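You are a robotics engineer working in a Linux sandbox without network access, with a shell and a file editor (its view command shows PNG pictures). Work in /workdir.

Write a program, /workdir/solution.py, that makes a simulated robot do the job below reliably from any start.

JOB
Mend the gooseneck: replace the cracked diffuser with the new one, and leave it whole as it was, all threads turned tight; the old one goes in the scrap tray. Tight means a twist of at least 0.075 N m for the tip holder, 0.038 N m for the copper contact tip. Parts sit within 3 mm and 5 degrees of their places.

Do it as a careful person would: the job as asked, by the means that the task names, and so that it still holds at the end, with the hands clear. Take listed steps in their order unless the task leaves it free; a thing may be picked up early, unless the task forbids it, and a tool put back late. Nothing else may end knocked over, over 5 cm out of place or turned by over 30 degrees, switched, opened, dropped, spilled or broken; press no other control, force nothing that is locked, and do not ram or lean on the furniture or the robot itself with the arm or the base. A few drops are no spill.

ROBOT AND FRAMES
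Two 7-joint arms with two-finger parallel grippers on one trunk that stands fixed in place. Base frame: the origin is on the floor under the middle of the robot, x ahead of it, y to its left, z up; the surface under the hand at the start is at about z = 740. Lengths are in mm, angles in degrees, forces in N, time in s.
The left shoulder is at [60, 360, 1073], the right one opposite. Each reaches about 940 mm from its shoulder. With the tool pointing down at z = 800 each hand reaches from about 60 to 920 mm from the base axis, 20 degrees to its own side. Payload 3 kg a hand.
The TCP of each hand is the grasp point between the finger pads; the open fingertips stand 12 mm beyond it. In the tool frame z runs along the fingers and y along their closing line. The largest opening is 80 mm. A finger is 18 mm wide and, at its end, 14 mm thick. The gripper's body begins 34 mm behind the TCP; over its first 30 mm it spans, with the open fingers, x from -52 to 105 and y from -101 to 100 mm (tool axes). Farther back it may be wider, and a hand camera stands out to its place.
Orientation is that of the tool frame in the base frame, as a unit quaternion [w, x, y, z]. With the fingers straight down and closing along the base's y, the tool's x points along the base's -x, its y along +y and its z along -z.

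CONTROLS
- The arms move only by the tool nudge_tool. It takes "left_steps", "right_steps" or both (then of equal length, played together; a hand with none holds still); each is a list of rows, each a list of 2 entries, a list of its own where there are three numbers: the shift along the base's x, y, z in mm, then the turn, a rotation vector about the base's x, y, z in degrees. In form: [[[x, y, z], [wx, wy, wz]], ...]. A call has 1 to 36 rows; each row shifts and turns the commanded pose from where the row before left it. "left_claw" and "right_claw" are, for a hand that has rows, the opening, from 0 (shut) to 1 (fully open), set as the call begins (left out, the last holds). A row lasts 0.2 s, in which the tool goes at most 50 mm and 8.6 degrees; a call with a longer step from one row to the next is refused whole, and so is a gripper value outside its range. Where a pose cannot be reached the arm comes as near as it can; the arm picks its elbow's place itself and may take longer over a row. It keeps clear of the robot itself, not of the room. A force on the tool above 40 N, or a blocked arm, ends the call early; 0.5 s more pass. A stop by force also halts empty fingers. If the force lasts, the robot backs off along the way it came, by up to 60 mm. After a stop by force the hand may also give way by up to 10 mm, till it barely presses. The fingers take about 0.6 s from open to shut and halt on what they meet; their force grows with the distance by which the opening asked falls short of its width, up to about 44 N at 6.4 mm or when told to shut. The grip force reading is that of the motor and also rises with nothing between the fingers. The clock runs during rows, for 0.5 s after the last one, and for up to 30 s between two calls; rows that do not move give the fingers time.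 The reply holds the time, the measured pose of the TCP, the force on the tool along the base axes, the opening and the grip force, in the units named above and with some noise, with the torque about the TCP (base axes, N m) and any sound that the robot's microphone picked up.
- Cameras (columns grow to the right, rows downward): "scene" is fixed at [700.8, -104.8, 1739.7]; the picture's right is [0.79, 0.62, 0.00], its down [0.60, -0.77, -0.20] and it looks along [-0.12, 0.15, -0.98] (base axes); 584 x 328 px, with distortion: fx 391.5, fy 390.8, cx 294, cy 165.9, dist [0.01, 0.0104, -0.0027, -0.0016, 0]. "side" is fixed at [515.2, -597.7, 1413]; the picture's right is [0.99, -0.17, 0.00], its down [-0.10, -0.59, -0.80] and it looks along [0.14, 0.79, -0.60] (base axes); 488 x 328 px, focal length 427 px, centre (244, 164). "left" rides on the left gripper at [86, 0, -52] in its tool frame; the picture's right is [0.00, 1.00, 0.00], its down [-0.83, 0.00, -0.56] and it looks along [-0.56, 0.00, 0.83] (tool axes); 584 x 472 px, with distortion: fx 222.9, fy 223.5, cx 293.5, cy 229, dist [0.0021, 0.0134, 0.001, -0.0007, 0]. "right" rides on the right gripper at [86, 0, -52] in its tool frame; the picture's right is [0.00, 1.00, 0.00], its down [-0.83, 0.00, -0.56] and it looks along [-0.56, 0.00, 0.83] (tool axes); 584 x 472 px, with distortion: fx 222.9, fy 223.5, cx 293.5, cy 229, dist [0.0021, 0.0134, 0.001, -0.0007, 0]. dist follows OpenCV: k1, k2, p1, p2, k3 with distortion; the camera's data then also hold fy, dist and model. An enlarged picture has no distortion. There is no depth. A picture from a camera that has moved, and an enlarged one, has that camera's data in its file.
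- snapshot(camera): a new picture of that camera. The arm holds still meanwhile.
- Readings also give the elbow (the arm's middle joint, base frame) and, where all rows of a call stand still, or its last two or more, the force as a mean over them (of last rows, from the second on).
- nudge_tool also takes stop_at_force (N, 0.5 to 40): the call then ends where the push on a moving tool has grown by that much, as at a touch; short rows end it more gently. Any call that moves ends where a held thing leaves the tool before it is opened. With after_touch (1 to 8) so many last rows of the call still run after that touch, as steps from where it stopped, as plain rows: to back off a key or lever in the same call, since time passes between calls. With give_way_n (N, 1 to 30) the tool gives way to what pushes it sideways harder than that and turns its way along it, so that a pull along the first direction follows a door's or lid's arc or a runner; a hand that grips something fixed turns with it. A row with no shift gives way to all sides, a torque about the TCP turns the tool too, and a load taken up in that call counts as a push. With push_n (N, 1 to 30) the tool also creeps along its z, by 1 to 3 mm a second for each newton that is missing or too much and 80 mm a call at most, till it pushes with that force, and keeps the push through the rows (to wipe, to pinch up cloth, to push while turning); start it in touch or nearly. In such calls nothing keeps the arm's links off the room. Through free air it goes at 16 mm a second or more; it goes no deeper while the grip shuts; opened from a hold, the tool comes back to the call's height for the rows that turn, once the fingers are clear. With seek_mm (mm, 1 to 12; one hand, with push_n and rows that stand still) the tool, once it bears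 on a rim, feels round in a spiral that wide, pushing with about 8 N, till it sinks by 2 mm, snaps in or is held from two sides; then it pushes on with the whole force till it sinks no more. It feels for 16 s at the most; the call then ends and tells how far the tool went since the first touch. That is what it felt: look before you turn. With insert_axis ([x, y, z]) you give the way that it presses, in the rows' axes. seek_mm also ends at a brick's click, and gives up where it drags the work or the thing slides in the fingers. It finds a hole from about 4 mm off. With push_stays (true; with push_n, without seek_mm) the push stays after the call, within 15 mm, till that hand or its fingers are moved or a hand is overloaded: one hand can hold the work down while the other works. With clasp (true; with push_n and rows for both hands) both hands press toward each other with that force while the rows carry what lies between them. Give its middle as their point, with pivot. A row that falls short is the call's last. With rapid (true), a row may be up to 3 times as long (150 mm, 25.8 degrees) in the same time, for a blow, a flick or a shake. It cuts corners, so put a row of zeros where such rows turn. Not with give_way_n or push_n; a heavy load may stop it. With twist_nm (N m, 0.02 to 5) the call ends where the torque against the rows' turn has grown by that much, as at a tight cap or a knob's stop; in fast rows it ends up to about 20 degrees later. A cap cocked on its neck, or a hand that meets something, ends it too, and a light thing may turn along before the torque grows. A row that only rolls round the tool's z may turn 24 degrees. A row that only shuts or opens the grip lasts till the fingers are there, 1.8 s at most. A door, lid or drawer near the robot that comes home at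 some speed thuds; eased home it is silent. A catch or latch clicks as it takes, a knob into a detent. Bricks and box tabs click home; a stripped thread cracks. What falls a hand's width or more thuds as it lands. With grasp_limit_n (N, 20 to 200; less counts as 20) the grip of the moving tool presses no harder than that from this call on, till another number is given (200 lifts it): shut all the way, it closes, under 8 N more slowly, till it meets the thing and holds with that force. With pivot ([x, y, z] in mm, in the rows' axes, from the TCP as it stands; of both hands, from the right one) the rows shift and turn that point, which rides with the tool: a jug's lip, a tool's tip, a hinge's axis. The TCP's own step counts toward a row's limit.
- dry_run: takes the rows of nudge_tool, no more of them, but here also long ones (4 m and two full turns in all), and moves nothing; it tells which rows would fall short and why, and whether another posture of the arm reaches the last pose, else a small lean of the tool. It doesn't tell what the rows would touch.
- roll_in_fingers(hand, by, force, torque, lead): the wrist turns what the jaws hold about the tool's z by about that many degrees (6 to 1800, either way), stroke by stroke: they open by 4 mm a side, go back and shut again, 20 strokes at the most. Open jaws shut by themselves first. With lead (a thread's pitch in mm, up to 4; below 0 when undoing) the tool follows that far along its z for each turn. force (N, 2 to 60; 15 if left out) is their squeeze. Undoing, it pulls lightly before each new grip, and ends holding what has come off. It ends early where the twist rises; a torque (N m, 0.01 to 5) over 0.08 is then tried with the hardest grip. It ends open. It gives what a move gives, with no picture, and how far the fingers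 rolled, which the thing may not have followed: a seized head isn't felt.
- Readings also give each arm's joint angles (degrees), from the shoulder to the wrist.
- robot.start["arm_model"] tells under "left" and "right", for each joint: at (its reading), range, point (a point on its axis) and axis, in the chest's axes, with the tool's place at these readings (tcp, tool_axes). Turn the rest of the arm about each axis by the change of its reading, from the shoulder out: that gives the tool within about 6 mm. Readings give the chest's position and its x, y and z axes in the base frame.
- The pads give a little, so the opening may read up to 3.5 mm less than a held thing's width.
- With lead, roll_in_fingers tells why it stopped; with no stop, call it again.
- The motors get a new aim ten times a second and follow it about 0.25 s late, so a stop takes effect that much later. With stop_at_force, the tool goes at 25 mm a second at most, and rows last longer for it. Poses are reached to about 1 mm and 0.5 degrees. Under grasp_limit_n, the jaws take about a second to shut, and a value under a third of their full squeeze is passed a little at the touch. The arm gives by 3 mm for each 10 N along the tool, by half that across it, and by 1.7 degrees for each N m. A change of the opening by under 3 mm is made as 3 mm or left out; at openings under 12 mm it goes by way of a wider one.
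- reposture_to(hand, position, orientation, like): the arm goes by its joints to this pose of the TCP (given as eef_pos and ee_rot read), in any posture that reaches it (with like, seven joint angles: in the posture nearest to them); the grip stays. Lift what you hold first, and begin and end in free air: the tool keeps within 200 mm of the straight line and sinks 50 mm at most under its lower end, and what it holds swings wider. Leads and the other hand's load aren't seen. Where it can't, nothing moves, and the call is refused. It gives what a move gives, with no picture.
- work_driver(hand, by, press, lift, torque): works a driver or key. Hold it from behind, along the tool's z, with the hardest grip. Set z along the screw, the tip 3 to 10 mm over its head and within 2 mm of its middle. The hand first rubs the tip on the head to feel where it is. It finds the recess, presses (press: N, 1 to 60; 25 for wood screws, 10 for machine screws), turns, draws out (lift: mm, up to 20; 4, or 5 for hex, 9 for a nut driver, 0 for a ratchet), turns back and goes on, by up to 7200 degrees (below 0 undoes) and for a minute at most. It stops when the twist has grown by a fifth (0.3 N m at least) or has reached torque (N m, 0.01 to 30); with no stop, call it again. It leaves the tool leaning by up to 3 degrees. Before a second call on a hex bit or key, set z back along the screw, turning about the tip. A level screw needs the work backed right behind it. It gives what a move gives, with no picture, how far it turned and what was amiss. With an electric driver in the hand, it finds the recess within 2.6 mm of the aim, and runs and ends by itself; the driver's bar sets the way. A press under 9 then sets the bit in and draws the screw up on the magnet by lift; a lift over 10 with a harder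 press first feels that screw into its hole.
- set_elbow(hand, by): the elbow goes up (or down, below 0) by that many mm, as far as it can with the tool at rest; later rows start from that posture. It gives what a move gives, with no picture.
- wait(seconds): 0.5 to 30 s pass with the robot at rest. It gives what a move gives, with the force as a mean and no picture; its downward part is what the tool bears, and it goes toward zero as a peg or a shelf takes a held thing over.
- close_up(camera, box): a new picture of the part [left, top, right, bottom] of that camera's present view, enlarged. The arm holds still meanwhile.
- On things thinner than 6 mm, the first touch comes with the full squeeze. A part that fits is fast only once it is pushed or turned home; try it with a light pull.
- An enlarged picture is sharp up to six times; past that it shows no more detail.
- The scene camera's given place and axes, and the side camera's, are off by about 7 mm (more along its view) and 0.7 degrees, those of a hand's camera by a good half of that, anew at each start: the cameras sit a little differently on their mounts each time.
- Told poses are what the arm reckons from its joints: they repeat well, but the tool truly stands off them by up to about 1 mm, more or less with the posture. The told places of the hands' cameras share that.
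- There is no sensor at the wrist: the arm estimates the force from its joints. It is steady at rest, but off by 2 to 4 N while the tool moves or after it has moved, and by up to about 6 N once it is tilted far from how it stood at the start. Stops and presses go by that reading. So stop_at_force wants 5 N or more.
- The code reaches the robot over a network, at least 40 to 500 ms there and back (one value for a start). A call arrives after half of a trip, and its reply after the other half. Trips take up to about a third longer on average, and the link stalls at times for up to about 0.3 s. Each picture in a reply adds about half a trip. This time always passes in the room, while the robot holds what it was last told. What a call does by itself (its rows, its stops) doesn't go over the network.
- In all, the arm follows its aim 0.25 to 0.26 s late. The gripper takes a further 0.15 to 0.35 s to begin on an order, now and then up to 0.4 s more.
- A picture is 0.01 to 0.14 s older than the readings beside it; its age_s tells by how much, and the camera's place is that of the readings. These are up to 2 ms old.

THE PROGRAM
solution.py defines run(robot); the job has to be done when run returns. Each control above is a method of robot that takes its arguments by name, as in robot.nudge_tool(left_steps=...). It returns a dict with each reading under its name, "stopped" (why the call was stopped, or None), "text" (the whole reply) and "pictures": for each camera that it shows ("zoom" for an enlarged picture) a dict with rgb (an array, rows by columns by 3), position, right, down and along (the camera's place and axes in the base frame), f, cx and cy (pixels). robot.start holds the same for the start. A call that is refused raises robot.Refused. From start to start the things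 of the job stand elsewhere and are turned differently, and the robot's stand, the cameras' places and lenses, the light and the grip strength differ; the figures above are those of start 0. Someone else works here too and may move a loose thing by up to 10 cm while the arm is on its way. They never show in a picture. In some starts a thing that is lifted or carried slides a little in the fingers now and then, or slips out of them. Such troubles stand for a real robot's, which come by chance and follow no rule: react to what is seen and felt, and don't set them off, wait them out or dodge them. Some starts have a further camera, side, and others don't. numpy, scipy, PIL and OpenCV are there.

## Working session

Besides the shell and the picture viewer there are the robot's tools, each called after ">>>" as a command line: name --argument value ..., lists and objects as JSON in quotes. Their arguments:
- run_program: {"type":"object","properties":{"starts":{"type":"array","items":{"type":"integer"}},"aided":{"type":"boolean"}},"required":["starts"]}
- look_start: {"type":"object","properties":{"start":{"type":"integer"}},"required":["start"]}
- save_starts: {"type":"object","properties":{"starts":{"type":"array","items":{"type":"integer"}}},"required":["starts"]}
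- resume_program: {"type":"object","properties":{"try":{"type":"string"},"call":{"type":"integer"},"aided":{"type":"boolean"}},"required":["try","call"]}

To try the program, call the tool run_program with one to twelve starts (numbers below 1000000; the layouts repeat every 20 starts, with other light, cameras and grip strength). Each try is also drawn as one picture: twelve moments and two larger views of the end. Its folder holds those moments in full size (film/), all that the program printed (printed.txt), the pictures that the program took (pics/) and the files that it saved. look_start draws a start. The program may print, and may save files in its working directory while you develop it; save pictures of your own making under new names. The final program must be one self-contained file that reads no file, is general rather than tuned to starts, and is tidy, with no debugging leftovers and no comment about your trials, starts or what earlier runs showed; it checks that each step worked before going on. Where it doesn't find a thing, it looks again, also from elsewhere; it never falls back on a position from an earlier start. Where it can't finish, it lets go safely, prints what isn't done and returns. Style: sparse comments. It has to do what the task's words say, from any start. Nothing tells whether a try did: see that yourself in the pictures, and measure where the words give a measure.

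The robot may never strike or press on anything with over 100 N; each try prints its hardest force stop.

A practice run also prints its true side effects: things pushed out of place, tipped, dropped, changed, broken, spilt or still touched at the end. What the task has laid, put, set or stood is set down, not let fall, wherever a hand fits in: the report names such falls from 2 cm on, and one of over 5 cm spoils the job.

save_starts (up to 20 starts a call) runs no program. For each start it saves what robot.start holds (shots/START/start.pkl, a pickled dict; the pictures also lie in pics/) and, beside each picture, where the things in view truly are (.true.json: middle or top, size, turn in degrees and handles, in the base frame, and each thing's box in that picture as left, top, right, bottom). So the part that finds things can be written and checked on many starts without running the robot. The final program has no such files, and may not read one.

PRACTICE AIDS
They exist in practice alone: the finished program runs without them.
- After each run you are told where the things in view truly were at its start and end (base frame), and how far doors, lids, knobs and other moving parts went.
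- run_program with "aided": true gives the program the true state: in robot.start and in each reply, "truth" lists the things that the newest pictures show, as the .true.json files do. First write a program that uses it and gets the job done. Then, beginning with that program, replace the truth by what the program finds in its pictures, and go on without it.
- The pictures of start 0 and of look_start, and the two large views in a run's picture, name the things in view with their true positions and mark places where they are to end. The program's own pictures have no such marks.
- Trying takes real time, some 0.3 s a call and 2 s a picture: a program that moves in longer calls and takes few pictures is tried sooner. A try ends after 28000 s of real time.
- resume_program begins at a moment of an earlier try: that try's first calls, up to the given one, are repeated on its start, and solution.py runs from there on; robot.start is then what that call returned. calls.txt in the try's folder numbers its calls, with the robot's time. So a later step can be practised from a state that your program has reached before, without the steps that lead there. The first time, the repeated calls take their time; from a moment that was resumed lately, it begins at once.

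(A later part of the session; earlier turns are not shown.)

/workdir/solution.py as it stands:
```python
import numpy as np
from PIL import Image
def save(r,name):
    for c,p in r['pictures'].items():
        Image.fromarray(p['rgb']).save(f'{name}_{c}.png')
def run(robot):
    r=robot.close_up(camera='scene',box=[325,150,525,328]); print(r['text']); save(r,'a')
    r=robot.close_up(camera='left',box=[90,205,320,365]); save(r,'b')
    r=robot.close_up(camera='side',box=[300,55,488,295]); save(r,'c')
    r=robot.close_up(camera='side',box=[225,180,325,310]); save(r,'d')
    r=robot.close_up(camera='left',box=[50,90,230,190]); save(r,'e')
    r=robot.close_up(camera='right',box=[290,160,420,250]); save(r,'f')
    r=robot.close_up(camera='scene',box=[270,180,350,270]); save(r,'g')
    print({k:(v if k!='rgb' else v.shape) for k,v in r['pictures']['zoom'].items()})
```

View /workdir/runs/002_start0/a_zoom.png

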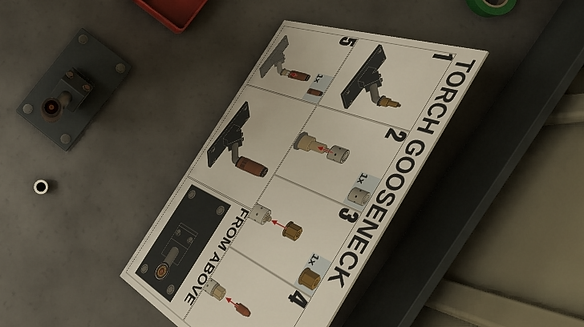

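View /workdir/runs/002_start0/b_zoom.png

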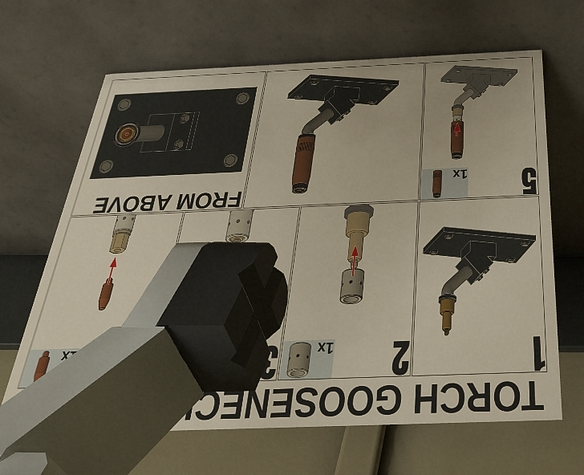

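View /workdir/runs/002_start0/d_zoom.png

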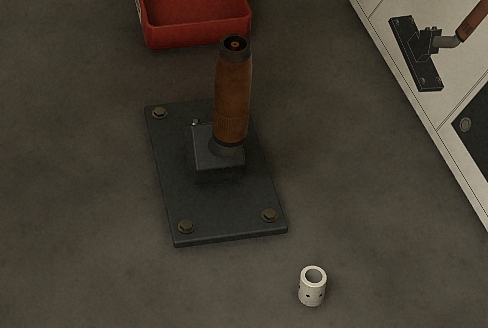

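View /workdir/runs/002_start0/e_zoom.png

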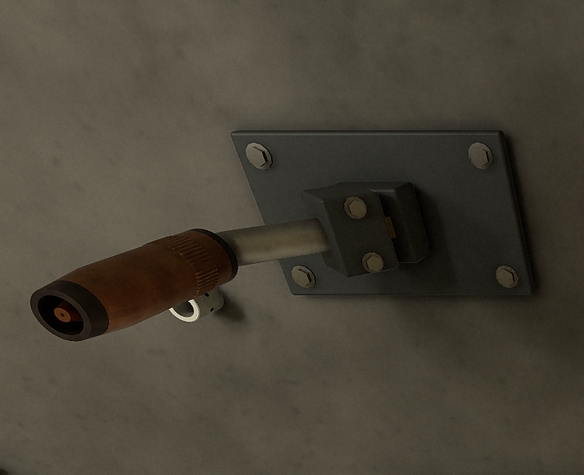

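View /workdir/runs/002_start0/film.png

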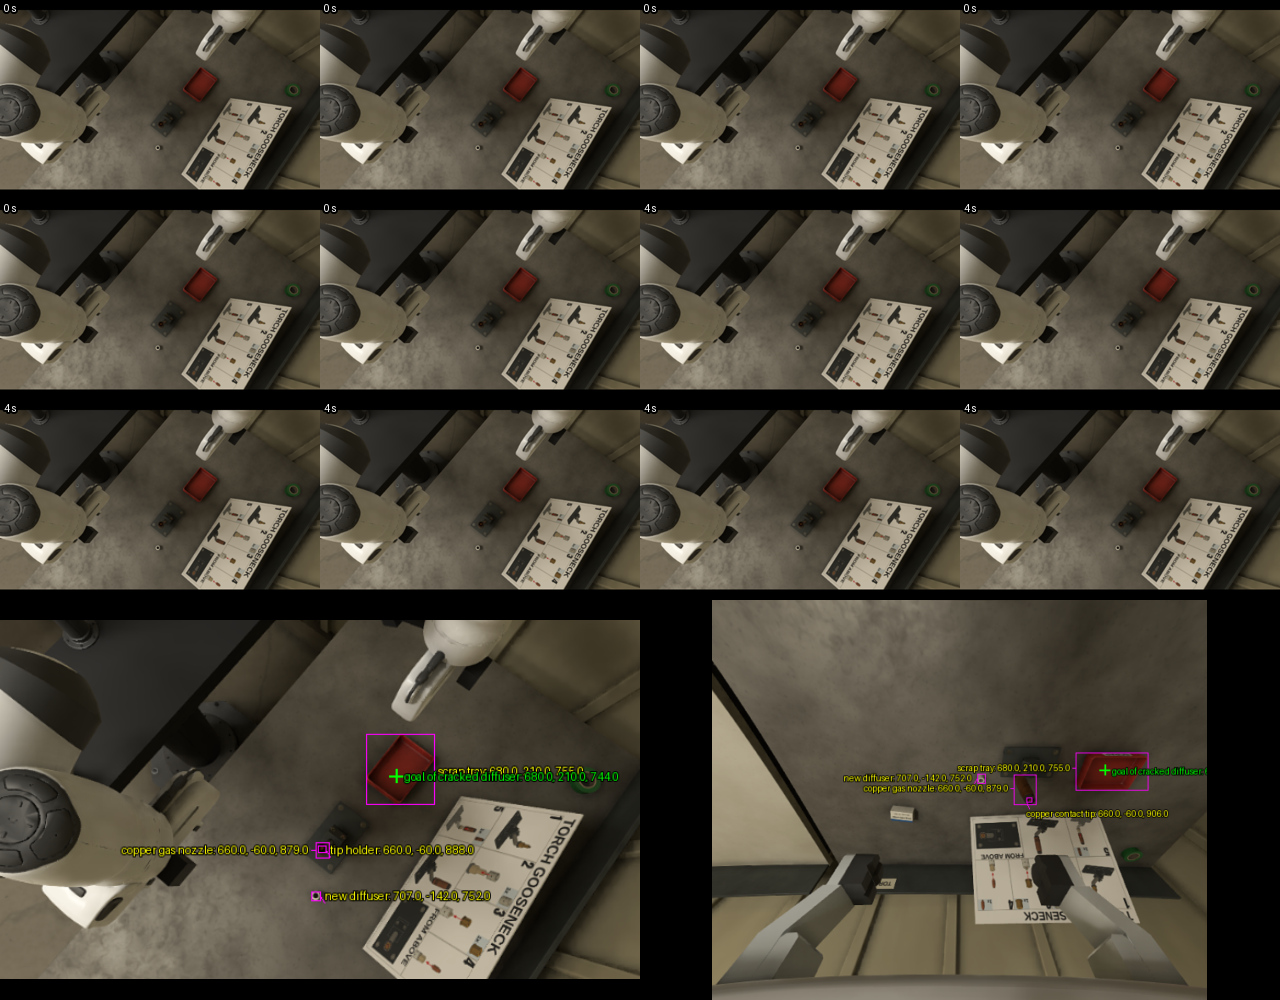

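```bash
cd /workdir; mkdir -p dev; cat > dev/base.py <<'EOF'
import numpy as np, cv2
from PIL import Image
from scipy.spatial.transform import Rotation as Rot
DOWN=np.array([[-1.,0,0],[0,1,0],[0,0,-1]])
def Rz(d): return Rot.from_euler('z',d,degrees=True).as_matrix()
def Ry(d): return Rot.from_euler('y',d,degrees=True).as_matrix()
def Rx(d): return Rot.from_euler('x',d,degrees=True).as_matrix()
def q2R(q): return Rot.from_quat([q[1],q[2],q[3],q[0]]).as_matrix()
def project(p,X):
    X=np.atleast_2d(np.asarray(X,float))-p['position']
    c=np.stack([X@p['right'],X@p['down'],X@p['along']],1)
    K=np.array([[p['f'],0,p['cx']],[0,p.get('fy',p['f']),p['cy']],[0,0,1.]])
    return cv2.projectPoints(c,np.zeros(3),np.zeros(3),K,np.array(p.get('dist',np.zeros(5)),float))[0][:,0]
class Bot:
    def __init__(s,robot):
        s.r=robot; s.last=robot.start; s.n=0
    def pos(s,h): return np.array(s.last[h+'_eef_pos'])
    def rot(s,h): return q2R(s.last[h+'_ee_rot'])
    def call(s,name,quiet=False,**k):
        r=getattr(s.r,name)(**k)
        if 'left_eef_pos' in r: s.last=r
        if not quiet: print('>>',name,{a:b for a,b in k.items() if 'steps' not in a}); print(s.brief(r,k))
        return r
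    def brief(s,r,k):
        h='left' if ('left_steps' in k or k.get('hand')=='left') else 'right'
        o='right' if h=='left' else 'left'
        return ' | '.join(l for l in r['text'].split('\n') if not l.startswith(o+'_') and not l.startswith('chest') and 'elbow' not in l)
    def move(s,h,p=None,R=None,claw=None,step=40,astep=8,hold=0,**k):
        p0,R0=s.pos(h),s.rot(h)
        d=np.zeros(3) if p is None else np.array(p,float)-p0
        w=np.zeros(3) if R is None else Rot.from_matrix(R@R0.T).as_rotvec(degrees=True)
        n=int(max(1,np.ceil(np.linalg.norm(d)/step),np.ceil(np.linalg.norm(w)/astep)))
        rows=[[list(map(float,d/n)),list(map(float,w/n))]]*n+[[[0,0,0],[0,0,0]]]*hold
        while rows:
            kk=dict(k); kk[h+'_steps']=rows[:36]; rows=rows[36:]
            if claw is not None: kk[h+'_claw']=claw
            r=s.call('nudge_tool',**kk)
            if r['stopped']: break
        return r
    def zoom(s,cam,X,half,name):
        p=s.r.snapshot(camera=cam)['pictures'][cam]
        u=project(p,X)[0]; H,W=p['rgb'].shape[:2]
        b=[max(0,u[0]-half*W/H),max(0,u[1]-half),min(W,u[0]+half*W/H),min(H,u[1]+half)]
        r=s.r.close_up(camera=cam,box=[int(v) for v in b])
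        Image.fromarray(r['pictures']['zoom']['rgb']).save(name+'.png')
        Image.fromarray(p['rgb']).save(name+'_full.png')
        return r['pictures']['zoom']
EOF
cat > dev/e1.py <<'EOF'
def run(robot):
    b=Bot(robot)
    r=b.move('left',[700,120,1130],Ry(-5)@DOWN); print(r.keys(), r['pictures'].keys())
    b.move('left',[760,100,1080],Ry(-40)@DOWN)
    r=robot.snapshot(camera='left'); print(r.keys()); print(r['text'])
    for i,(y,z) in enumerate([(230,930),(90,930),(-50,930),(230,800),(90,800),(-50,800)]):
        b.zoom('left',[925+(z-873)*0.7,y,z],70,f'leaf{i}')
    b.move('left',[600,300,1130],DOWN)
    b.move('right',[560,-60,960],Ry(-30)@DOWN)
    b.zoom('right',[660,-60,870],70,'noz')
    b.move('right',[660,-60,960],DOWN)
    b.zoom('right',[660,-60,900],70,'noz2')
    b.move('right',[660,-200,960],DOWN)
    b.move('right',[707,-180,820],Rz(0)@DOWN)
    b.zoom('right',[707,-142,752],40,'dif')
EOF
cat dev/base.py dev/e1.py > solution.py
```

```text
(no output)
```

>>> run_program --starts '[0]'

```text
start 0: the program ran to its end; ended at 24 s after 26 calls; force stops 0; side effects: none; picture: runs/003_start0/film.png
truly, at the start (base frame, mm): new diffuser middle [707.0, -142.0, 752.0], turned 175.0 degrees; tip holder middle [660.0, -60.0, 888.0], turned -90.0 degrees; copper contact tip middle [660.0, -60.0, 906.0], turned -90.0 degrees; copper gas nozzle middle [660.0, -60.0, 879.0], turned -90.0 degrees; scrap tray inside top [680.0, 210.0, 744.0], turned -90.0 degrees; scrap tray middle [680.0, 210.0, 755.0], turned -90.0 degrees
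truly, at the end (base frame, mm): new diffuser middle [707.0, -142.0, 752.0], turned 175.0 degrees; tip holder middle [660.0, -60.0, 888.0], turned -90.0 degrees; copper gas nozzle middle [660.0, -60.0, 879.0], turned -90.0 degrees; scrap tray inside top [680.0, 210.0, 744.0], turned -90.0 degrees; spare parts carton middle [840.0, -390.0, 755.0], turned -98.0 degrees; gooseneck leaflet middle [943.0, 48.0, 873.0], turned -86.0 degrees; scrap tray middle [680.0, 210.0, 755.0], turned -90.0 degrees
', 'right_eef_pos', 'right_ee_rot', 'right_force', 'right_moment', 'right_grip_width', 'right_gripper_force', 'right_joint angles', 'right_elbow', "left joints allow a turn about the tool's z of", 'chest position', 'chest axes', 'pictures']) dict_keys([])
>> nudge_tool {}
clock: 3.4 | left_eef_pos: [760.1, 100.0, 1081.0] | left_ee_rot: [0.342, -0.001, 0.94, -0.003] | left_force: [-2.0, 0.6, 2.1] | left_moment: [-0.19, -0.09, 0.06] | left_grip_width: 80.0 | left_gripper_force: 0.1 | left_joint angles: [22.0, 20.8, -1.8, 101.9, -33.4, 22.6, 47.7] | left joints allow a turn about the tool's z of: [270.0, -130.0]
dict_keys(['stopped', 'text', 'taken', 'pictures'])
taken
>> nudge_tool {}
clock: 13.3 | left_eef_pos: [599.4, 300.7, 1129.1] | left_ee_rot: [0.002, 0.001, 1.0, 0.001] | left_force: [-2.2, -0.2, 1.6] | left_moment: [0.24, -0.35, -0.03] | left_grip_width: 80.0 | left_gripper_force: 0.0 | left_joint angles: [5.4, -3.1, 0.9, 113.6, -0.1, 69.3, 6.2] | left joints allow a turn about the tool's z of: [210.0, -110.0]
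>> nudge_tool {}
clock: 15.5 | right_eef_pos: [559.8, -60.0, 960.1] | right_ee_rot: [0.26, 0.001, 0.966, -0.002] | right_force: [-2.2, -0.9, 1.2] | right_moment: [0.04, -0.04, -0.03] | right_grip_width: 80.0 | right_gripper_force: 0.0 | right_joint angles: [13.5, 8.8, 16.5, 132.0, -54.3, 21.0, 77.7] | right joints allow a turn about the tool's z of: [40.0, -290.0]
>> nudge_tool {}
clock: 18.4 | right_eef_pos: [660.1, -60.7, 960.0] | right_ee_rot: [-0.002, -0.001, 1.0, 0.004] | right_force: [-0.5, -1.2, -1.4] | right_moment: [0.06, 0.16, -0.11] | right_grip_width: 80.0 | right_gripper_force: 0.0 | right_joint angles: [4.9, 29.8, 25.3, 96.6, -14.2, 56.8, 35.0] | right joints allow a turn about the tool's z of: [90.0, -260.0]
>> nudge_tool {}
clock: 21.2 | right_eef_pos: [660.2, -198.6, 960.0] | right_ee_rot: [0.002, 0.002, 1.0, 0.001] | right_force: [-1.3, 1.7, -0.7] | right_moment: [-0.12, -0.04, -0.29] | right_grip_width: 80.0 | right_gripper_force: 0.1 | right_joint angles: [-6.3, 20.8, 23.0, 109.6, -10.2, 51.4, 21.8] | right joints allow a turn about the tool's z of: [100.0, -260.0]
>> nudge_tool {}
clock: 22.8 | right_eef_pos: [707.6, -181.4, 820.0] | right_ee_rot: [-0.003, -0.003, 1.0, -0.003] | right_force: [0.0, 0.3, -1.1] | right_moment: [-0.14, 0.23, 0.0] | right_grip_width: 80.0 | right_gripper_force: 0.3 | right_joint angles: [-1.1, 42.5, 18.7, 97.1, -18.6, 43.8, 26.4] | right joints allow a turn about the tool's z of: [130.0, -260.0]
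```

```bash
cd /workdir/runs/003_start0; head -c 1500 printed.txt; cat > /workdir/dev/mont.py <<'EOF'
import sys
from PIL import Image, ImageDraw
out=sys.argv[1]; cols=int(sys.argv[2]); sc=float(sys.argv[3]); fs=sys.argv[4:]
ims=[Image.open(f).convert('RGB') for f in fs]
ims=[i.resize((int(i.width*sc),int(i.height*sc)),Image.LANCZOS) for i in ims]
w=max(i.width for i in ims); h=max(i.height for i in ims)
M=Image.new('RGB',(w*cols,h*((len(ims)+cols-1)//cols)))
for k,i in enumerate(ims):
    ImageDraw.Draw(i).text((3,3),fs[k][-34:],fill=(255,255,0))
    M.paste(i,(w*(k%cols),h*(k//cols)))
M.save(out)
EOF
python3 /workdir/dev/mont.py /tmp/m.png 3 1 leaf?.png; python3 -c "
from PIL import Image
Image.open('/tmp/m.png').rotate(180).save('/tmp/m.png')"; python3 /workdir/dev/mont.py /tmp/m2.png 3 1 noz.png noz2.png dif.png noz_full.png noz2_full.png dif_full.png
```

```text
>> nudge_tool {}
clock: 1.6 | left_eef_pos: [699.9, 119.4, 1129.6] | left_ee_rot: [0.043, 0.001, 0.999, 0.001] | left_force: [-1.7, -2.6, 0.9] | left_moment: [0.2, 0.0, 0.03] | left_grip_width: 80.0 | left_gripper_force: 0.0 | left_joint angles: [14.0, 20.5, 8.6, 83.6, -5.1, 71.8, 23.2] | left joints allow a turn about the tool's z of: [240.0, -100.0]
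dict_keys(['stopped', 'text', 'clock', 'left_eef_pos', 'left_ee_rot', 'left_force', 'left_moment', 'left_grip_width', 'left_gripper_force', 'left_joint angles', 'left_elbow', 'right_eef_pos', 'right_ee_rot', 'right_force', 'right_moment', 'right_grip_width', 'right_gripper_force', 'right_joint angles', 'right_elbow', "left joints allow a turn about the tool's z of", 'chest position', 'chest axes', 'pictures']) dict_keys([])
>> nudge_tool {}
clock: 3.4 | left_eef_pos: [760.1, 100.0, 1081.0] | left_ee_rot: [0.342, -0.001, 0.94, -0.003] | left_force: [-2.0, 0.6, 2.1] | left_moment: [-0.19, -0.09, 0.06] | left_grip_width: 80.0 | left_gripper_force: 0.1 | left_joint angles: [22.0, 20.8, -1.8, 101.9, -33.4, 22.6, 47.7] | left joints allow a turn about the tool's z of: [270.0, -130.0]
dict_keys(['stopped', 'text', 'taken', 'pictures'])
taken
>> nudge_tool {}
clock: 13.3 | left_eef_pos: [599.4, 300.7, 1129.1] | left_ee_rot: [0.002, 0.001, 1.0, 0.001] | left_force: [-2.2, -0.2, 1.6] | left_moment: [0.24, -0.35, -0.03] | left_grip_width: 80.0 | left_gripper_force: 0.0 | left_joint angles: [5.4, -3.1, 0.9, 113.6, -0.1, 69.3, 6.2] | left jo
```

View /tmp/m.png

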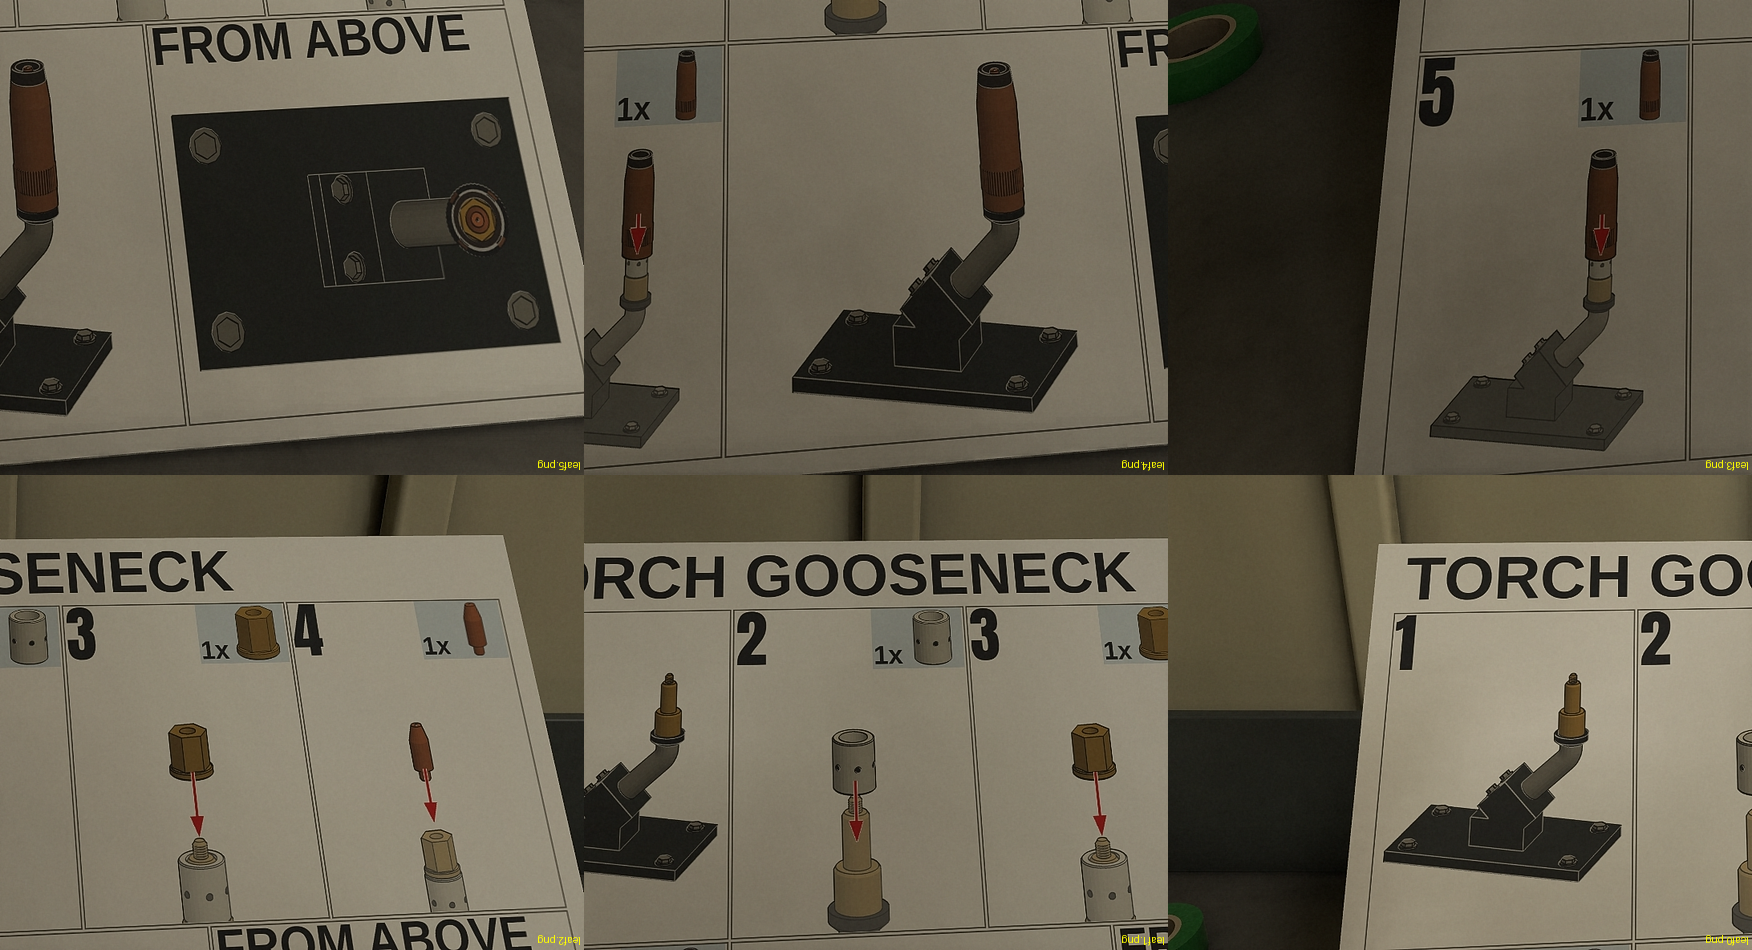

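View /tmp/m2.png

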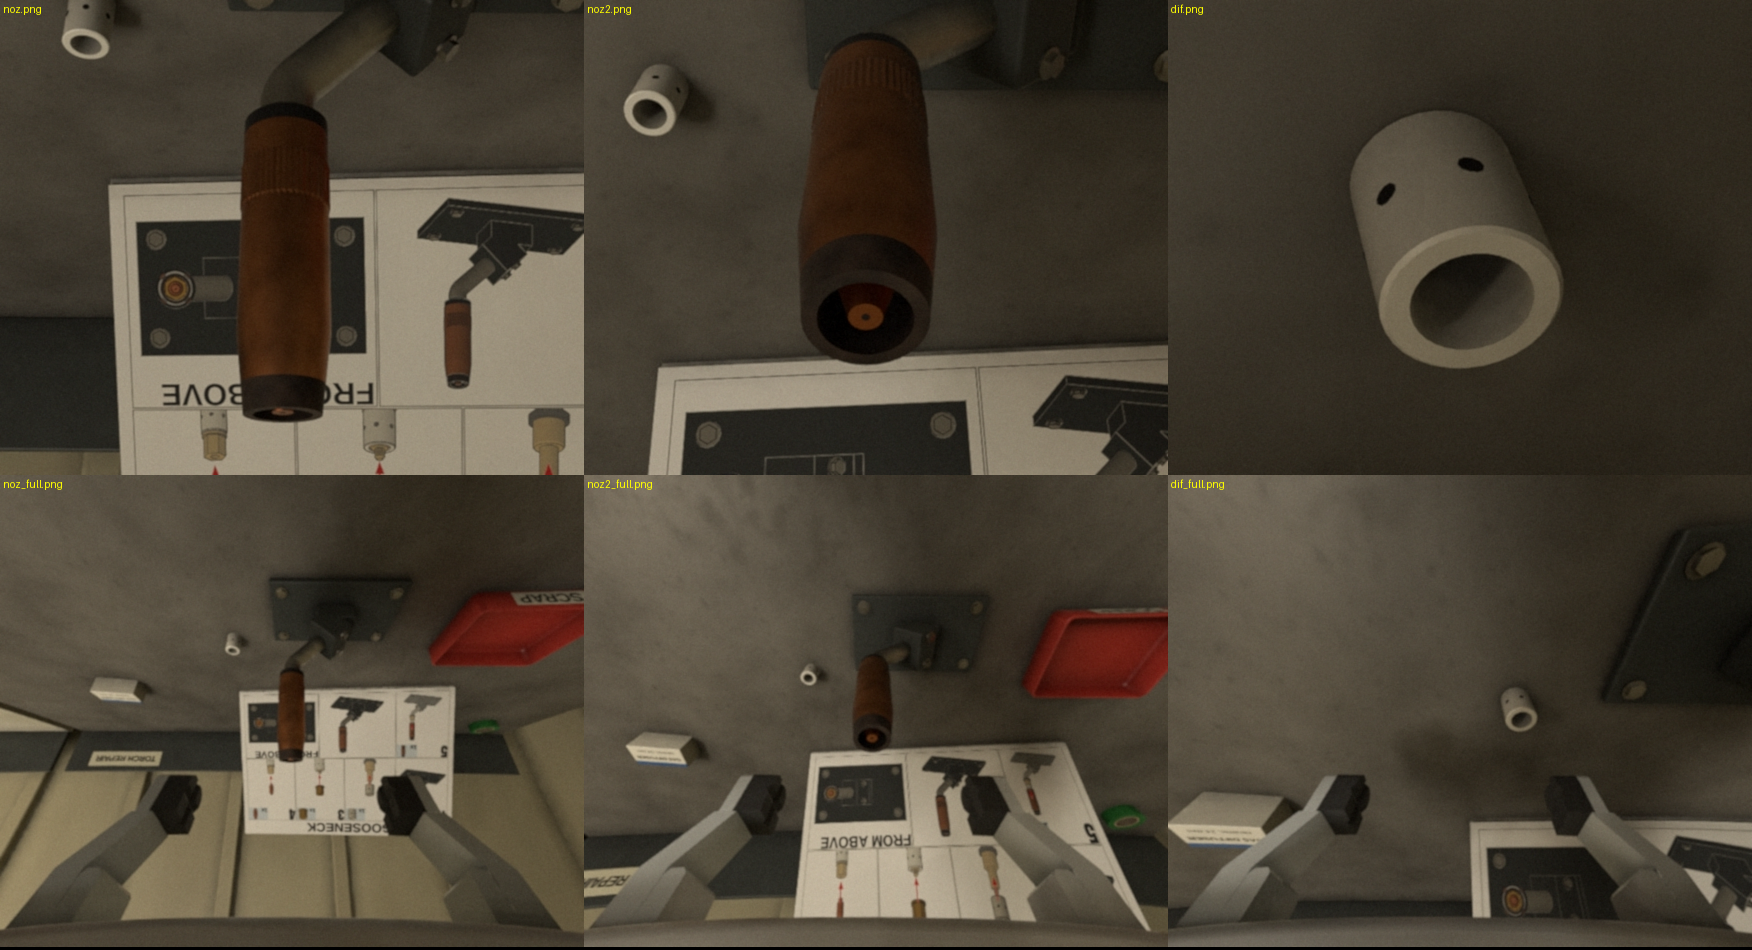

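```bash
cd /workdir; python3 - <<'EOF'
s=open('dev/base.py').read()
s=s.replace("and 'elbow' not in l)","and 'elbow' not in l and 'joint angles' not in l).replace(h+'_','')")
open('dev/base.py','w').write(s)
EOF
cat > dev/e2.py <<'EOF'
def run(robot):
    b=Bot(robot); h='right'
    b.move(h,[660,-60,960],DOWN,claw=0.6)
    b.move(h,[660,-60,896],DOWN,step=20)
    b.move(h,[660,-60,896],DOWN,hold=2)
    b.move(h,claw=0,hold=3)
    b.zoom(h,[660,-60,880],110,'g1')
    for i in range(5):
        b.move(h,b.pos(h)+[0,0,5],step=2,hold=2)
    b.move(h,b.pos(h)+[0,0,75],step=10,hold=2)
    b.zoom(h,[660,-60,940],110,'g2')
    b.move(h,[560,-200,1000],DOWN)
    b.move(h,[560,-200,810],DOWN)
    b.move(h,[560,-200,790],DOWN,step=2,stop_at_force=6)
    b.move(h,claw=0.6,hold=1)
    b.move(h,[560,-200,980],DOWN)
    b.move(h,[620,-60,950],Ry(-40)@DOWN,claw=1)
    b.zoom(h,[660,-60,880],80,'s1')
    b.move(h,[660,-60,945],DOWN)
    b.zoom(h,[660,-60,890],50,'s2')
EOF
cat dev/base.py dev/e2.py > solution.py
```

```text
(no output)
```

>>> run_program --starts '[0]'

```text
start 0: the program ran to its end; ended at 37 s after 25 calls; force stops 0; side effects: none; picture: runs/004_start0/film.png
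truly, at the start (base frame, mm): new diffuser middle [707.0, -142.0, 752.0], turned 175.0 degrees; tip holder middle [660.0, -60.0, 888.0], turned -90.0 degrees; copper contact tip middle [660.0, -60.0, 906.0], turned -90.0 degrees; copper gas nozzle middle [660.0, -60.0, 879.0], turned -90.0 degrees; scrap tray inside top [680.0, 210.0, 744.0], turned -90.0 degrees; scrap tray middle [680.0, 210.0, 755.0], turned -90.0 degrees
truly, at the end (base frame, mm): new diffuser middle [707.0, -142.0, 752.0], turned 175.0 degrees; tip holder middle [660.0, -60.0, 888.0], turned -90.0 degrees; copper contact tip middle [660.0, -60.0, 906.0], turned -90.0 degrees; copper gas nozzle middle [560.0, -199.0, 782.0], turned -90.0 degrees; cracked diffuser middle [660.0, -60.0, 867.0], turned -90.0 degrees; scrap tray inside top [680.0, 210.0, 744.0], turned -90.0 degrees; gooseneck leaflet middle [943.0, 48.0, 873.0], turned -86.0 degrees; scrap tray middle [680.0, 210.0, 755.0], turned -90.0 degrees; spare parts carton middle [840.0, -390.0, 755.0], turned -98.0 degrees
 | gripper_force: 44.5 | right joints allow a turn about the tool's z of: [120.0, -260.0]
>> nudge_tool {}
clock: 20.2 | eef_pos: [660.4, -60.5, 996.2] | ee_rot: [-0.002, -0.003, 1.0, -0.001] | force: [-0.5, -0.2, -2.5] | mean force: [-0.69, -0.24, -2.38] | moment: [-0.02, 0.18, -0.39] | grip_width: 25.5 | gripper_force: 43.6 | right joints allow a turn about the tool's z of: [90.0, -260.0]
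>> nudge_tool {}
clock: 23.2 | eef_pos: [559.6, -200.2, 1000.2] | ee_rot: [-0.001, 0.001, 1.0, -0.001] | force: [-0.4, 0.2, -1.6] | moment: [-0.05, 0.13, 0.02] | grip_width: 25.5 | gripper_force: 43.7 | right joints allow a turn about the tool's z of: [100.0, -220.0]
>> nudge_tool {}
clock: 25.0 | eef_pos: [560.2, -199.5, 810.5] | ee_rot: [0.002, 0.001, 1.0, 0.001] | force: [-1.4, -0.1, -1.2] | moment: [-0.13, 0.04, -0.07] | grip_width: 25.5 | gripper_force: 44.0 | right joints allow a turn about the tool's z of: [140.0, -270.0]
>> nudge_tool {'stop_at_force': 6}
clock: 27.5 | eef_pos: [560.4, -199.9, 799.0] | ee_rot: [0.001, 0.0, 1.0, 0.001] | force: [-1.2, -1.2, -1.2] | moment: [-0.05, 0.09, 0.09] | grip_width: 25.5 | gripper_force: 43.9 | right joints allow a turn about the tool's z of: [140.0, -270.0] | stopped in row 9 (right hand): the force on the tool changed by as much as was asked; the commanded pose now lies on the row's line, as far along as the tool got
>> nudge_tool {'right_claw': 0.6}
clock: 29.5 | eef_pos: [560.4, -199.8, 798.9] | ee_rot: [0.001, 0.001, 1.0, 0.001] | force: [-0.9, -0.9, -1.3] | mean force: [-0.93, -0.99, -1.18] | moment: [-0.04, 0.08, 0.08] | grip_width: 47.5 | gripper_force: 0.0 | right joints allow a turn about the tool's z of: [140.0, -270.0]
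>> nudge_tool {}
clock: 31.3 | eef_pos: [559.9, -199.7, 980.1] | ee_rot: [0.0, 0.0, 1.0, -0.002] | force: [-0.9, 0.6, -2.5] | moment: [-0.15, 0.2, -0.17] | grip_width: 47.5 | gripper_force: 0.0 | right joints allow a turn about the tool's z of: [100.0, -220.0]
>> nudge_tool {'right_claw': 1}
clock: 33.3 | eef_pos: [620.3, -60.1, 950.0] | ee_rot: [0.344, -0.002, 0.939, 0.002] | force: [-0.2, -1.3, 0.0] | moment: [0.0, -0.07, -0.21] | grip_width: 79.5 | gripper_force: 0.2 | right joints allow a turn about the tool's z of: [20.0, -300.0]
>> nudge_tool {}
clock: 36.5 | eef_pos: [659.0, -58.7, 945.1] | ee_rot: [-0.002, 0.002, 1.0, -0.004] | force: [-1.4, -1.3, -0.6] | moment: [0.07, -0.21, -0.18] | grip_width: 79.5 | gripper_force: 0.1 | right joints allow a turn about the tool's z of: [90.0, -260.0]
```

```bash
cd /workdir/runs/004_start0; sed 's/| right joints allow.*of: \[[^]]*\]//' printed.txt | head -22; python3 /workdir/dev/mont.py /tmp/m.png 2 1 g1.png g2.png s1.png s2.png; cat calls.txt | tail -8
```

```text
>> nudge_tool {'right_claw': 0.6}
clock: 2.3 | eef_pos: [659.6, -61.0, 959.8] | ee_rot: [-0.002, 0.001, 1.0, -0.001] | force: [-1.6, -0.3, 0.3] | moment: [-0.21, -0.15, -0.14] | grip_width: 48.0 | gripper_force: 0.0 
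>> nudge_tool {}
clock: 3.9 | eef_pos: [660.2, -59.8, 896.9] | ee_rot: [0.003, 0.001, 1.0, 0.003] | force: [-1.0, -0.1, -0.6] | moment: [0.07, 0.02, 0.07] | grip_width: 48.0 | gripper_force: 0.1 
>> nudge_tool {}
clock: 5.3 | eef_pos: [660.2, -59.7, 895.6] | ee_rot: [-0.002, -0.003, 1.0, -0.001] | force: [-1.1, -0.1, -0.9] | mean force: [-1.18, -0.11, -1.04] | moment: [-0.06, 0.05, 0.1] | grip_width: 48.0 | gripper_force: 0.1 
>> nudge_tool {'right_claw': 0}
clock: 7.3 | eef_pos: [660.3, -60.0, 895.8] | ee_rot: [-0.002, -0.003, 1.0, -0.001] | force: [-1.0, 0.4, -0.7] | mean force: [-1.14, 0.03, -0.77] | moment: [-0.07, 0.07, 0.04] | grip_width: 25.5 | gripper_force: 44.3 
>> nudge_tool {}
clock: 10.3 | eef_pos: [660.1, -60.1, 897.7] | ee_rot: [-0.002, -0.003, 1.0, -0.001] | force: [-1.1, 0.9, -9.8] | mean force: [-0.54, 1.21, -9.93] | moment: [0.01, 0.03, 0.05] | grip_width: 25.5 | gripper_force: 44.1 
>> nudge_tool {}
clock: 12.1 | eef_pos: [660.4, -60.2, 905.1] | ee_rot: [-0.002, -0.003, 1.0, -0.001] | force: [-1.0, 0.9, -3.8] | mean force: [-1.53, 0.69, -4.31] | moment: [-0.16, 0.06, -0.28] | grip_width: 25.5 | gripper_force: 44.8 
>> nudge_tool {}
clock: 13.9 | eef_pos: [660.4, -60.0, 910.1] | ee_rot: [-0.002, -0.003, 1.0, -0.001] | force: [-0.2, 0.5, -1.8] | mean force: [-0.32, 0.47, -2.05] | moment: [-0.05, 0.01, -0.2] | grip_width: 25.5 | gripper_force: 44.3  | heard: pop
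>> nudge_tool {}
clock: 15.7 | eef_pos: [660.5, -60.2, 916.5] | ee_rot: [-0.002, -0.003, 1.0, -0.001] | force: [-0.6, 0.7, -1.4] | mean force: [-0.68, 0.73, -1.47] | moment: [-0.18, 0.09, -0.15] | grip_width: 25.5 | gripper_force: 43.8 
>> nudge_tool {}
clock: 17.4 | eef_pos: [660.5, -60.3, 921.2] | ee_rot: [-0.002, -0.003, 1.0, -0.001] | force: [-1.5, 0.5, -1.7] | mean force: [-1.41, 0.53, -1.64] | moment: [-0.12, -0.11, -0.19] | grip_width: 25.5 | gripper_force: 44.5 
>> nudge_tool {}
clock: 20.2 | eef_pos: [660.4, -60.5, 996.2] | ee_rot: [-0.002, -0.003, 1.0, -0.001] | force: [-0.5, -0.2, -2.5] | mean force: [-0.69, -0.24, -2.38] | moment: [-0.02, 0.18, -0.39] | grip_width: 25.5 | gripper_force: 43.6 
>> nudge_tool {}
clock: 23.2 | eef_pos: [559.6, -200.2, 1000.2] | ee_rot: [-0.001, 0.001, 1.0, -0.001] | force: [-0.4, 0.2, -1.6] | moment: [-0.05, 0.13, 0.02] | grip_width: 25.5 | gripper_force: 43.7 
18 29.5 s nudge_tool
19 31.3 s nudge_tool
20 33.3 s nudge_tool
21 33.6 s snapshot
22 34.0 s close_up
23 36.5 s nudge_tool
24 36.7 s snapshot
25 37.2 s close_up
```

View /tmp/m.png

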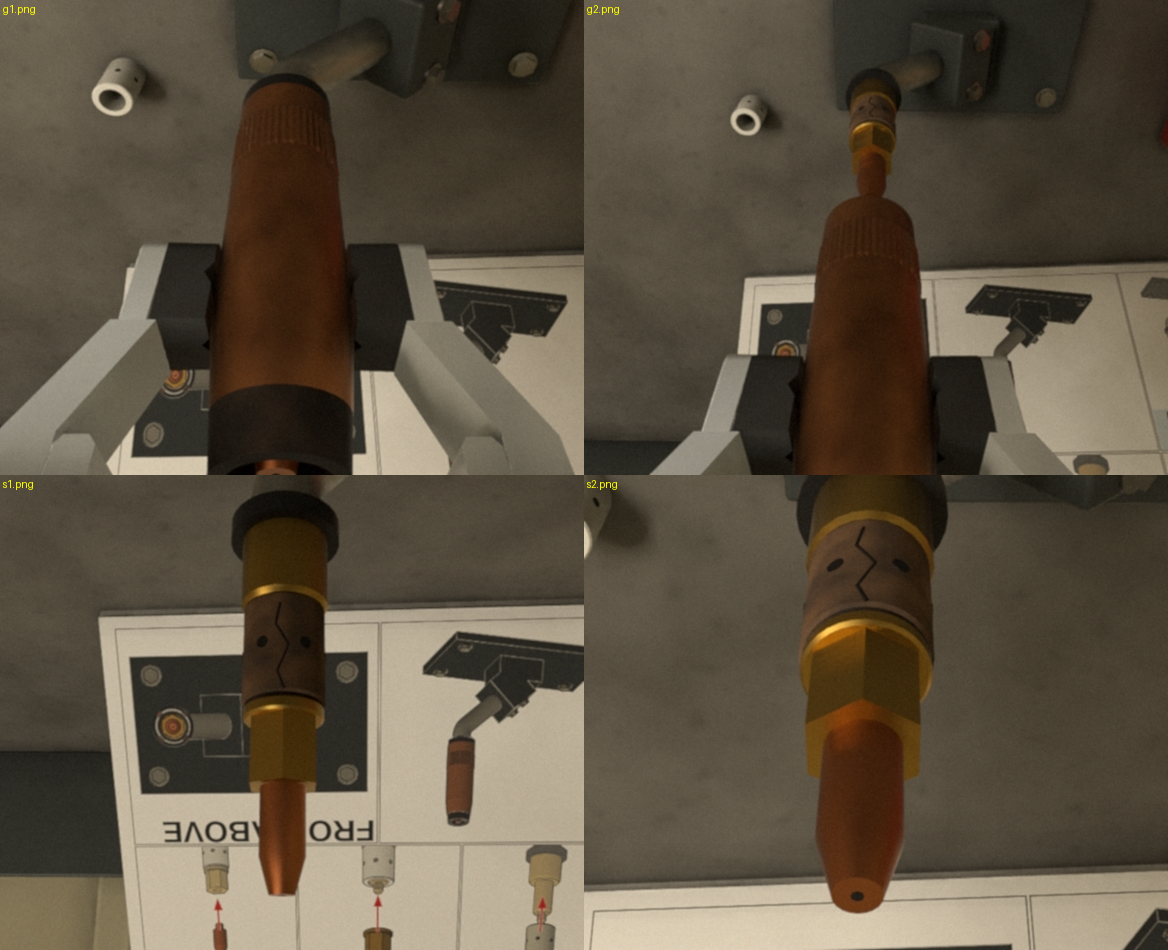

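```bash
cd /workdir; python3 - <<'EOF'
s=open('dev/base.py').read()
s=s.replace("return ' | '.join(","return ' | '.join(").replace("and 'joint angles' not in l)","and 'joint angles' not in l and 'joints allow' not in l)")
open('dev/base.py','w').write(s)
EOF
cat > dev/e3.py <<'EOF'
def run(robot):
    b=Bot(robot); h='right'
    b.last=robot.wait(seconds=0.5)
    b.move(h,[660,-60,935],DOWN,claw=0.25,hold=2)
    b.zoom(h,[660,-60,935],50,'pad')
    b.move(h,[660,-60,911],DOWN,step=10,hold=1)
    b.move(h,[660,-60,911],DOWN,step=10,hold=1)
    b.zoom(h,[660,-60,905],60,'t0')
    b.move(h,claw=0,hold=3)
    b.zoom(h,[660,-60,905],60,'t1')
    r=b.call('roll_in_fingers',hand=h,by=-360,lead=-1,force=20); print(r.keys())
    b.zoom(h,[660,-60,905],60,'t2')
    b.call('roll_in_fingers',hand=h,by=-1800,lead=-1,force=20)
    b.zoom(h,[660,-60,905],60,'t3')
EOF
cat dev/base.py dev/e3.py > solution.py
```

```text
(no output)
```

>>> resume_program --try "004_start0" --call 23

```text
start 0: the program ran to its end; ended at 148 s after 17 calls; force stops 0; side effects: none; picture: runs/005_start0/film.png
truly, at the start (base frame, mm): new diffuser middle [707.0, -142.0, 752.0], turned 175.0 degrees; tip holder middle [660.0, -60.0, 888.0], turned -90.0 degrees; copper contact tip middle [660.0, -60.0, 906.0], turned -90.0 degrees; copper gas nozzle middle [660.0, -60.0, 879.0], turned -90.0 degrees; scrap tray inside top [680.0, 210.0, 744.0], turned -90.0 degrees; scrap tray middle [680.0, 210.0, 755.0], turned -90.0 degrees
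truly, at the end (base frame, mm): new diffuser middle [707.0, -142.0, 752.0], turned 175.0 degrees; tip holder middle [660.0, -60.0, 888.0], turned -90.0 degrees; copper contact tip middle [660.0, -60.0, 909.0], turned 135.0 degrees; copper gas nozzle middle [560.0, -199.0, 782.0], turned -90.0 degrees; cracked diffuser middle [660.0, -60.0, 867.0], turned -90.0 degrees; scrap tray inside top [680.0, 210.0, 744.0], turned -90.0 degrees; gooseneck leaflet middle [943.0, 48.0, 873.0], turned -86.0 degrees; scrap tray middle [680.0, 210.0, 755.0], turned -90.0 degrees; spare parts carton middle [840.0, -390.0, 755.0], turned -98.0 degrees
>> nudge_tool {'right_claw': 0.25}
clock: 39.6 | eef_pos: [660.1, -60.2, 934.9] | ee_rot: [0.0, -0.001, 1.0, -0.002] | force: [-0.6, -1.3, -0.8] | mean force: [-0.56, -1.35, -0.88] | moment: [0.07, 0.05, -0.03] | grip_width: 20.1 | gripper_force: 0.1
>> nudge_tool {}
clock: 42.5 | eef_pos: [660.2, -60.4, 910.5] | ee_rot: [-0.002, -0.001, 1.0, 0.002] | force: [-2.2, -0.2, -1.3] | moment: [-0.04, -0.03, 0.11] | grip_width: 20.1 | gripper_force: 0.1
>> nudge_tool {}
clock: 43.6 | eef_pos: [660.0, -60.0, 911.3] | ee_rot: [0.004, -0.001, 1.0, 0.001] | force: [-2.7, -0.4, -1.7] | moment: [-0.15, -0.19, -0.03] | grip_width: 20.1 | gripper_force: 0.0
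>> nudge_tool {'right_claw': 0}
clock: 47.4 | eef_pos: [660.6, -60.4, 911.5] | ee_rot: [0.004, -0.001, 1.0, 0.001] | force: [-2.7, -2.5, -0.8] | mean force: [-2.52, -1.52, -0.89] | moment: [-0.25, -0.02, -0.11] | grip_width: 8.8 | gripper_force: 43.5
>> roll_in_fingers {'hand': 'right', 'by': -360, 'lead': -1, 'force': 20}
clock: 72.6 | eef_pos: [660.0, -60.6, 912.2] | ee_rot: [-0.003, 1.0, 0.0, -0.002] | force: [-0.9, -0.3, -1.5] | mean force: [-0.91, -0.18, -1.59] | moment: [-0.01, 0.0, -0.17] | grip_width: 17.1 | gripper_force: 0.0 | fingers rolled: -360.0 | strokes: 3
dict_keys(['stopped', 'text', 'clock', 'left_eef_pos', 'left_ee_rot', 'left_force', 'left_mean force', 'left_moment', 'left_grip_width', 'left_gripper_force', 'left_joint angles', 'left_elbow', 'right_eef_pos', 'right_ee_rot', 'right_force', 'right_mean force', 'right_moment', 'right_grip_width', 'right_gripper_force', 'right_joint angles', 'right_elbow', 'chest position', 'chest axes', 'fingers rolled', 'strokes', 'pictures'])
>> roll_in_fingers {'hand': 'right', 'by': -1800, 'lead': -1, 'force': 20}
clock: 147.2 | eef_pos: [660.0, -60.4, 915.2] | ee_rot: [0.001, 0.86, 0.511, 0.0] | force: [-0.3, 0.4, -2.0] | mean force: [-0.18, 0.32, -1.97] | moment: [-0.14, 0.23, -0.13] | grip_width: 16.1 | gripper_force: 0.1 | fingers rolled: -960.0 | strokes: 6
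```

```bash
cd /workdir/runs/005_start0; cat printed.txt | head -4; python3 /workdir/dev/mont.py /tmp/m.png 3 1 pad.png t0.png t1.png t2.png t3.png t3_full.png; cat calls.txt | tail -18
```

```text
>> nudge_tool {'right_claw': 0.25}
clock: 39.6 | eef_pos: [660.1, -60.2, 934.9] | ee_rot: [0.0, -0.001, 1.0, -0.002] | force: [-0.6, -1.3, -0.8] | mean force: [-0.56, -1.35, -0.88] | moment: [0.07, 0.05, -0.03] | grip_width: 20.1 | gripper_force: 0.1
>> nudge_tool {}
clock: 42.5 | eef_pos: [660.2, -60.4, 910.5] | ee_rot: [-0.002, -0.001, 1.0, 0.002] | force: [-2.2, -0.2, -1.3] | moment: [-0.04, -0.03, 0.11] | grip_width: 20.1 | gripper_force: 0.1
23 36.5 s nudge_tool
24 37.7 s wait
25 39.6 s nudge_tool
26 39.9 s snapshot
27 40.3 s close_up
28 42.5 s nudge_tool
29 43.6 s nudge_tool
30 43.9 s snapshot
31 44.4 s close_up
32 47.4 s nudge_tool
33 47.6 s snapshot
34 48.0 s close_up
35 72.6 s roll_in_fingers
36 72.9 s snapshot
37 73.3 s close_up
38 147.2 s roll_in_fingers
39 147.5 s snapshot
40 147.9 s close_up
```

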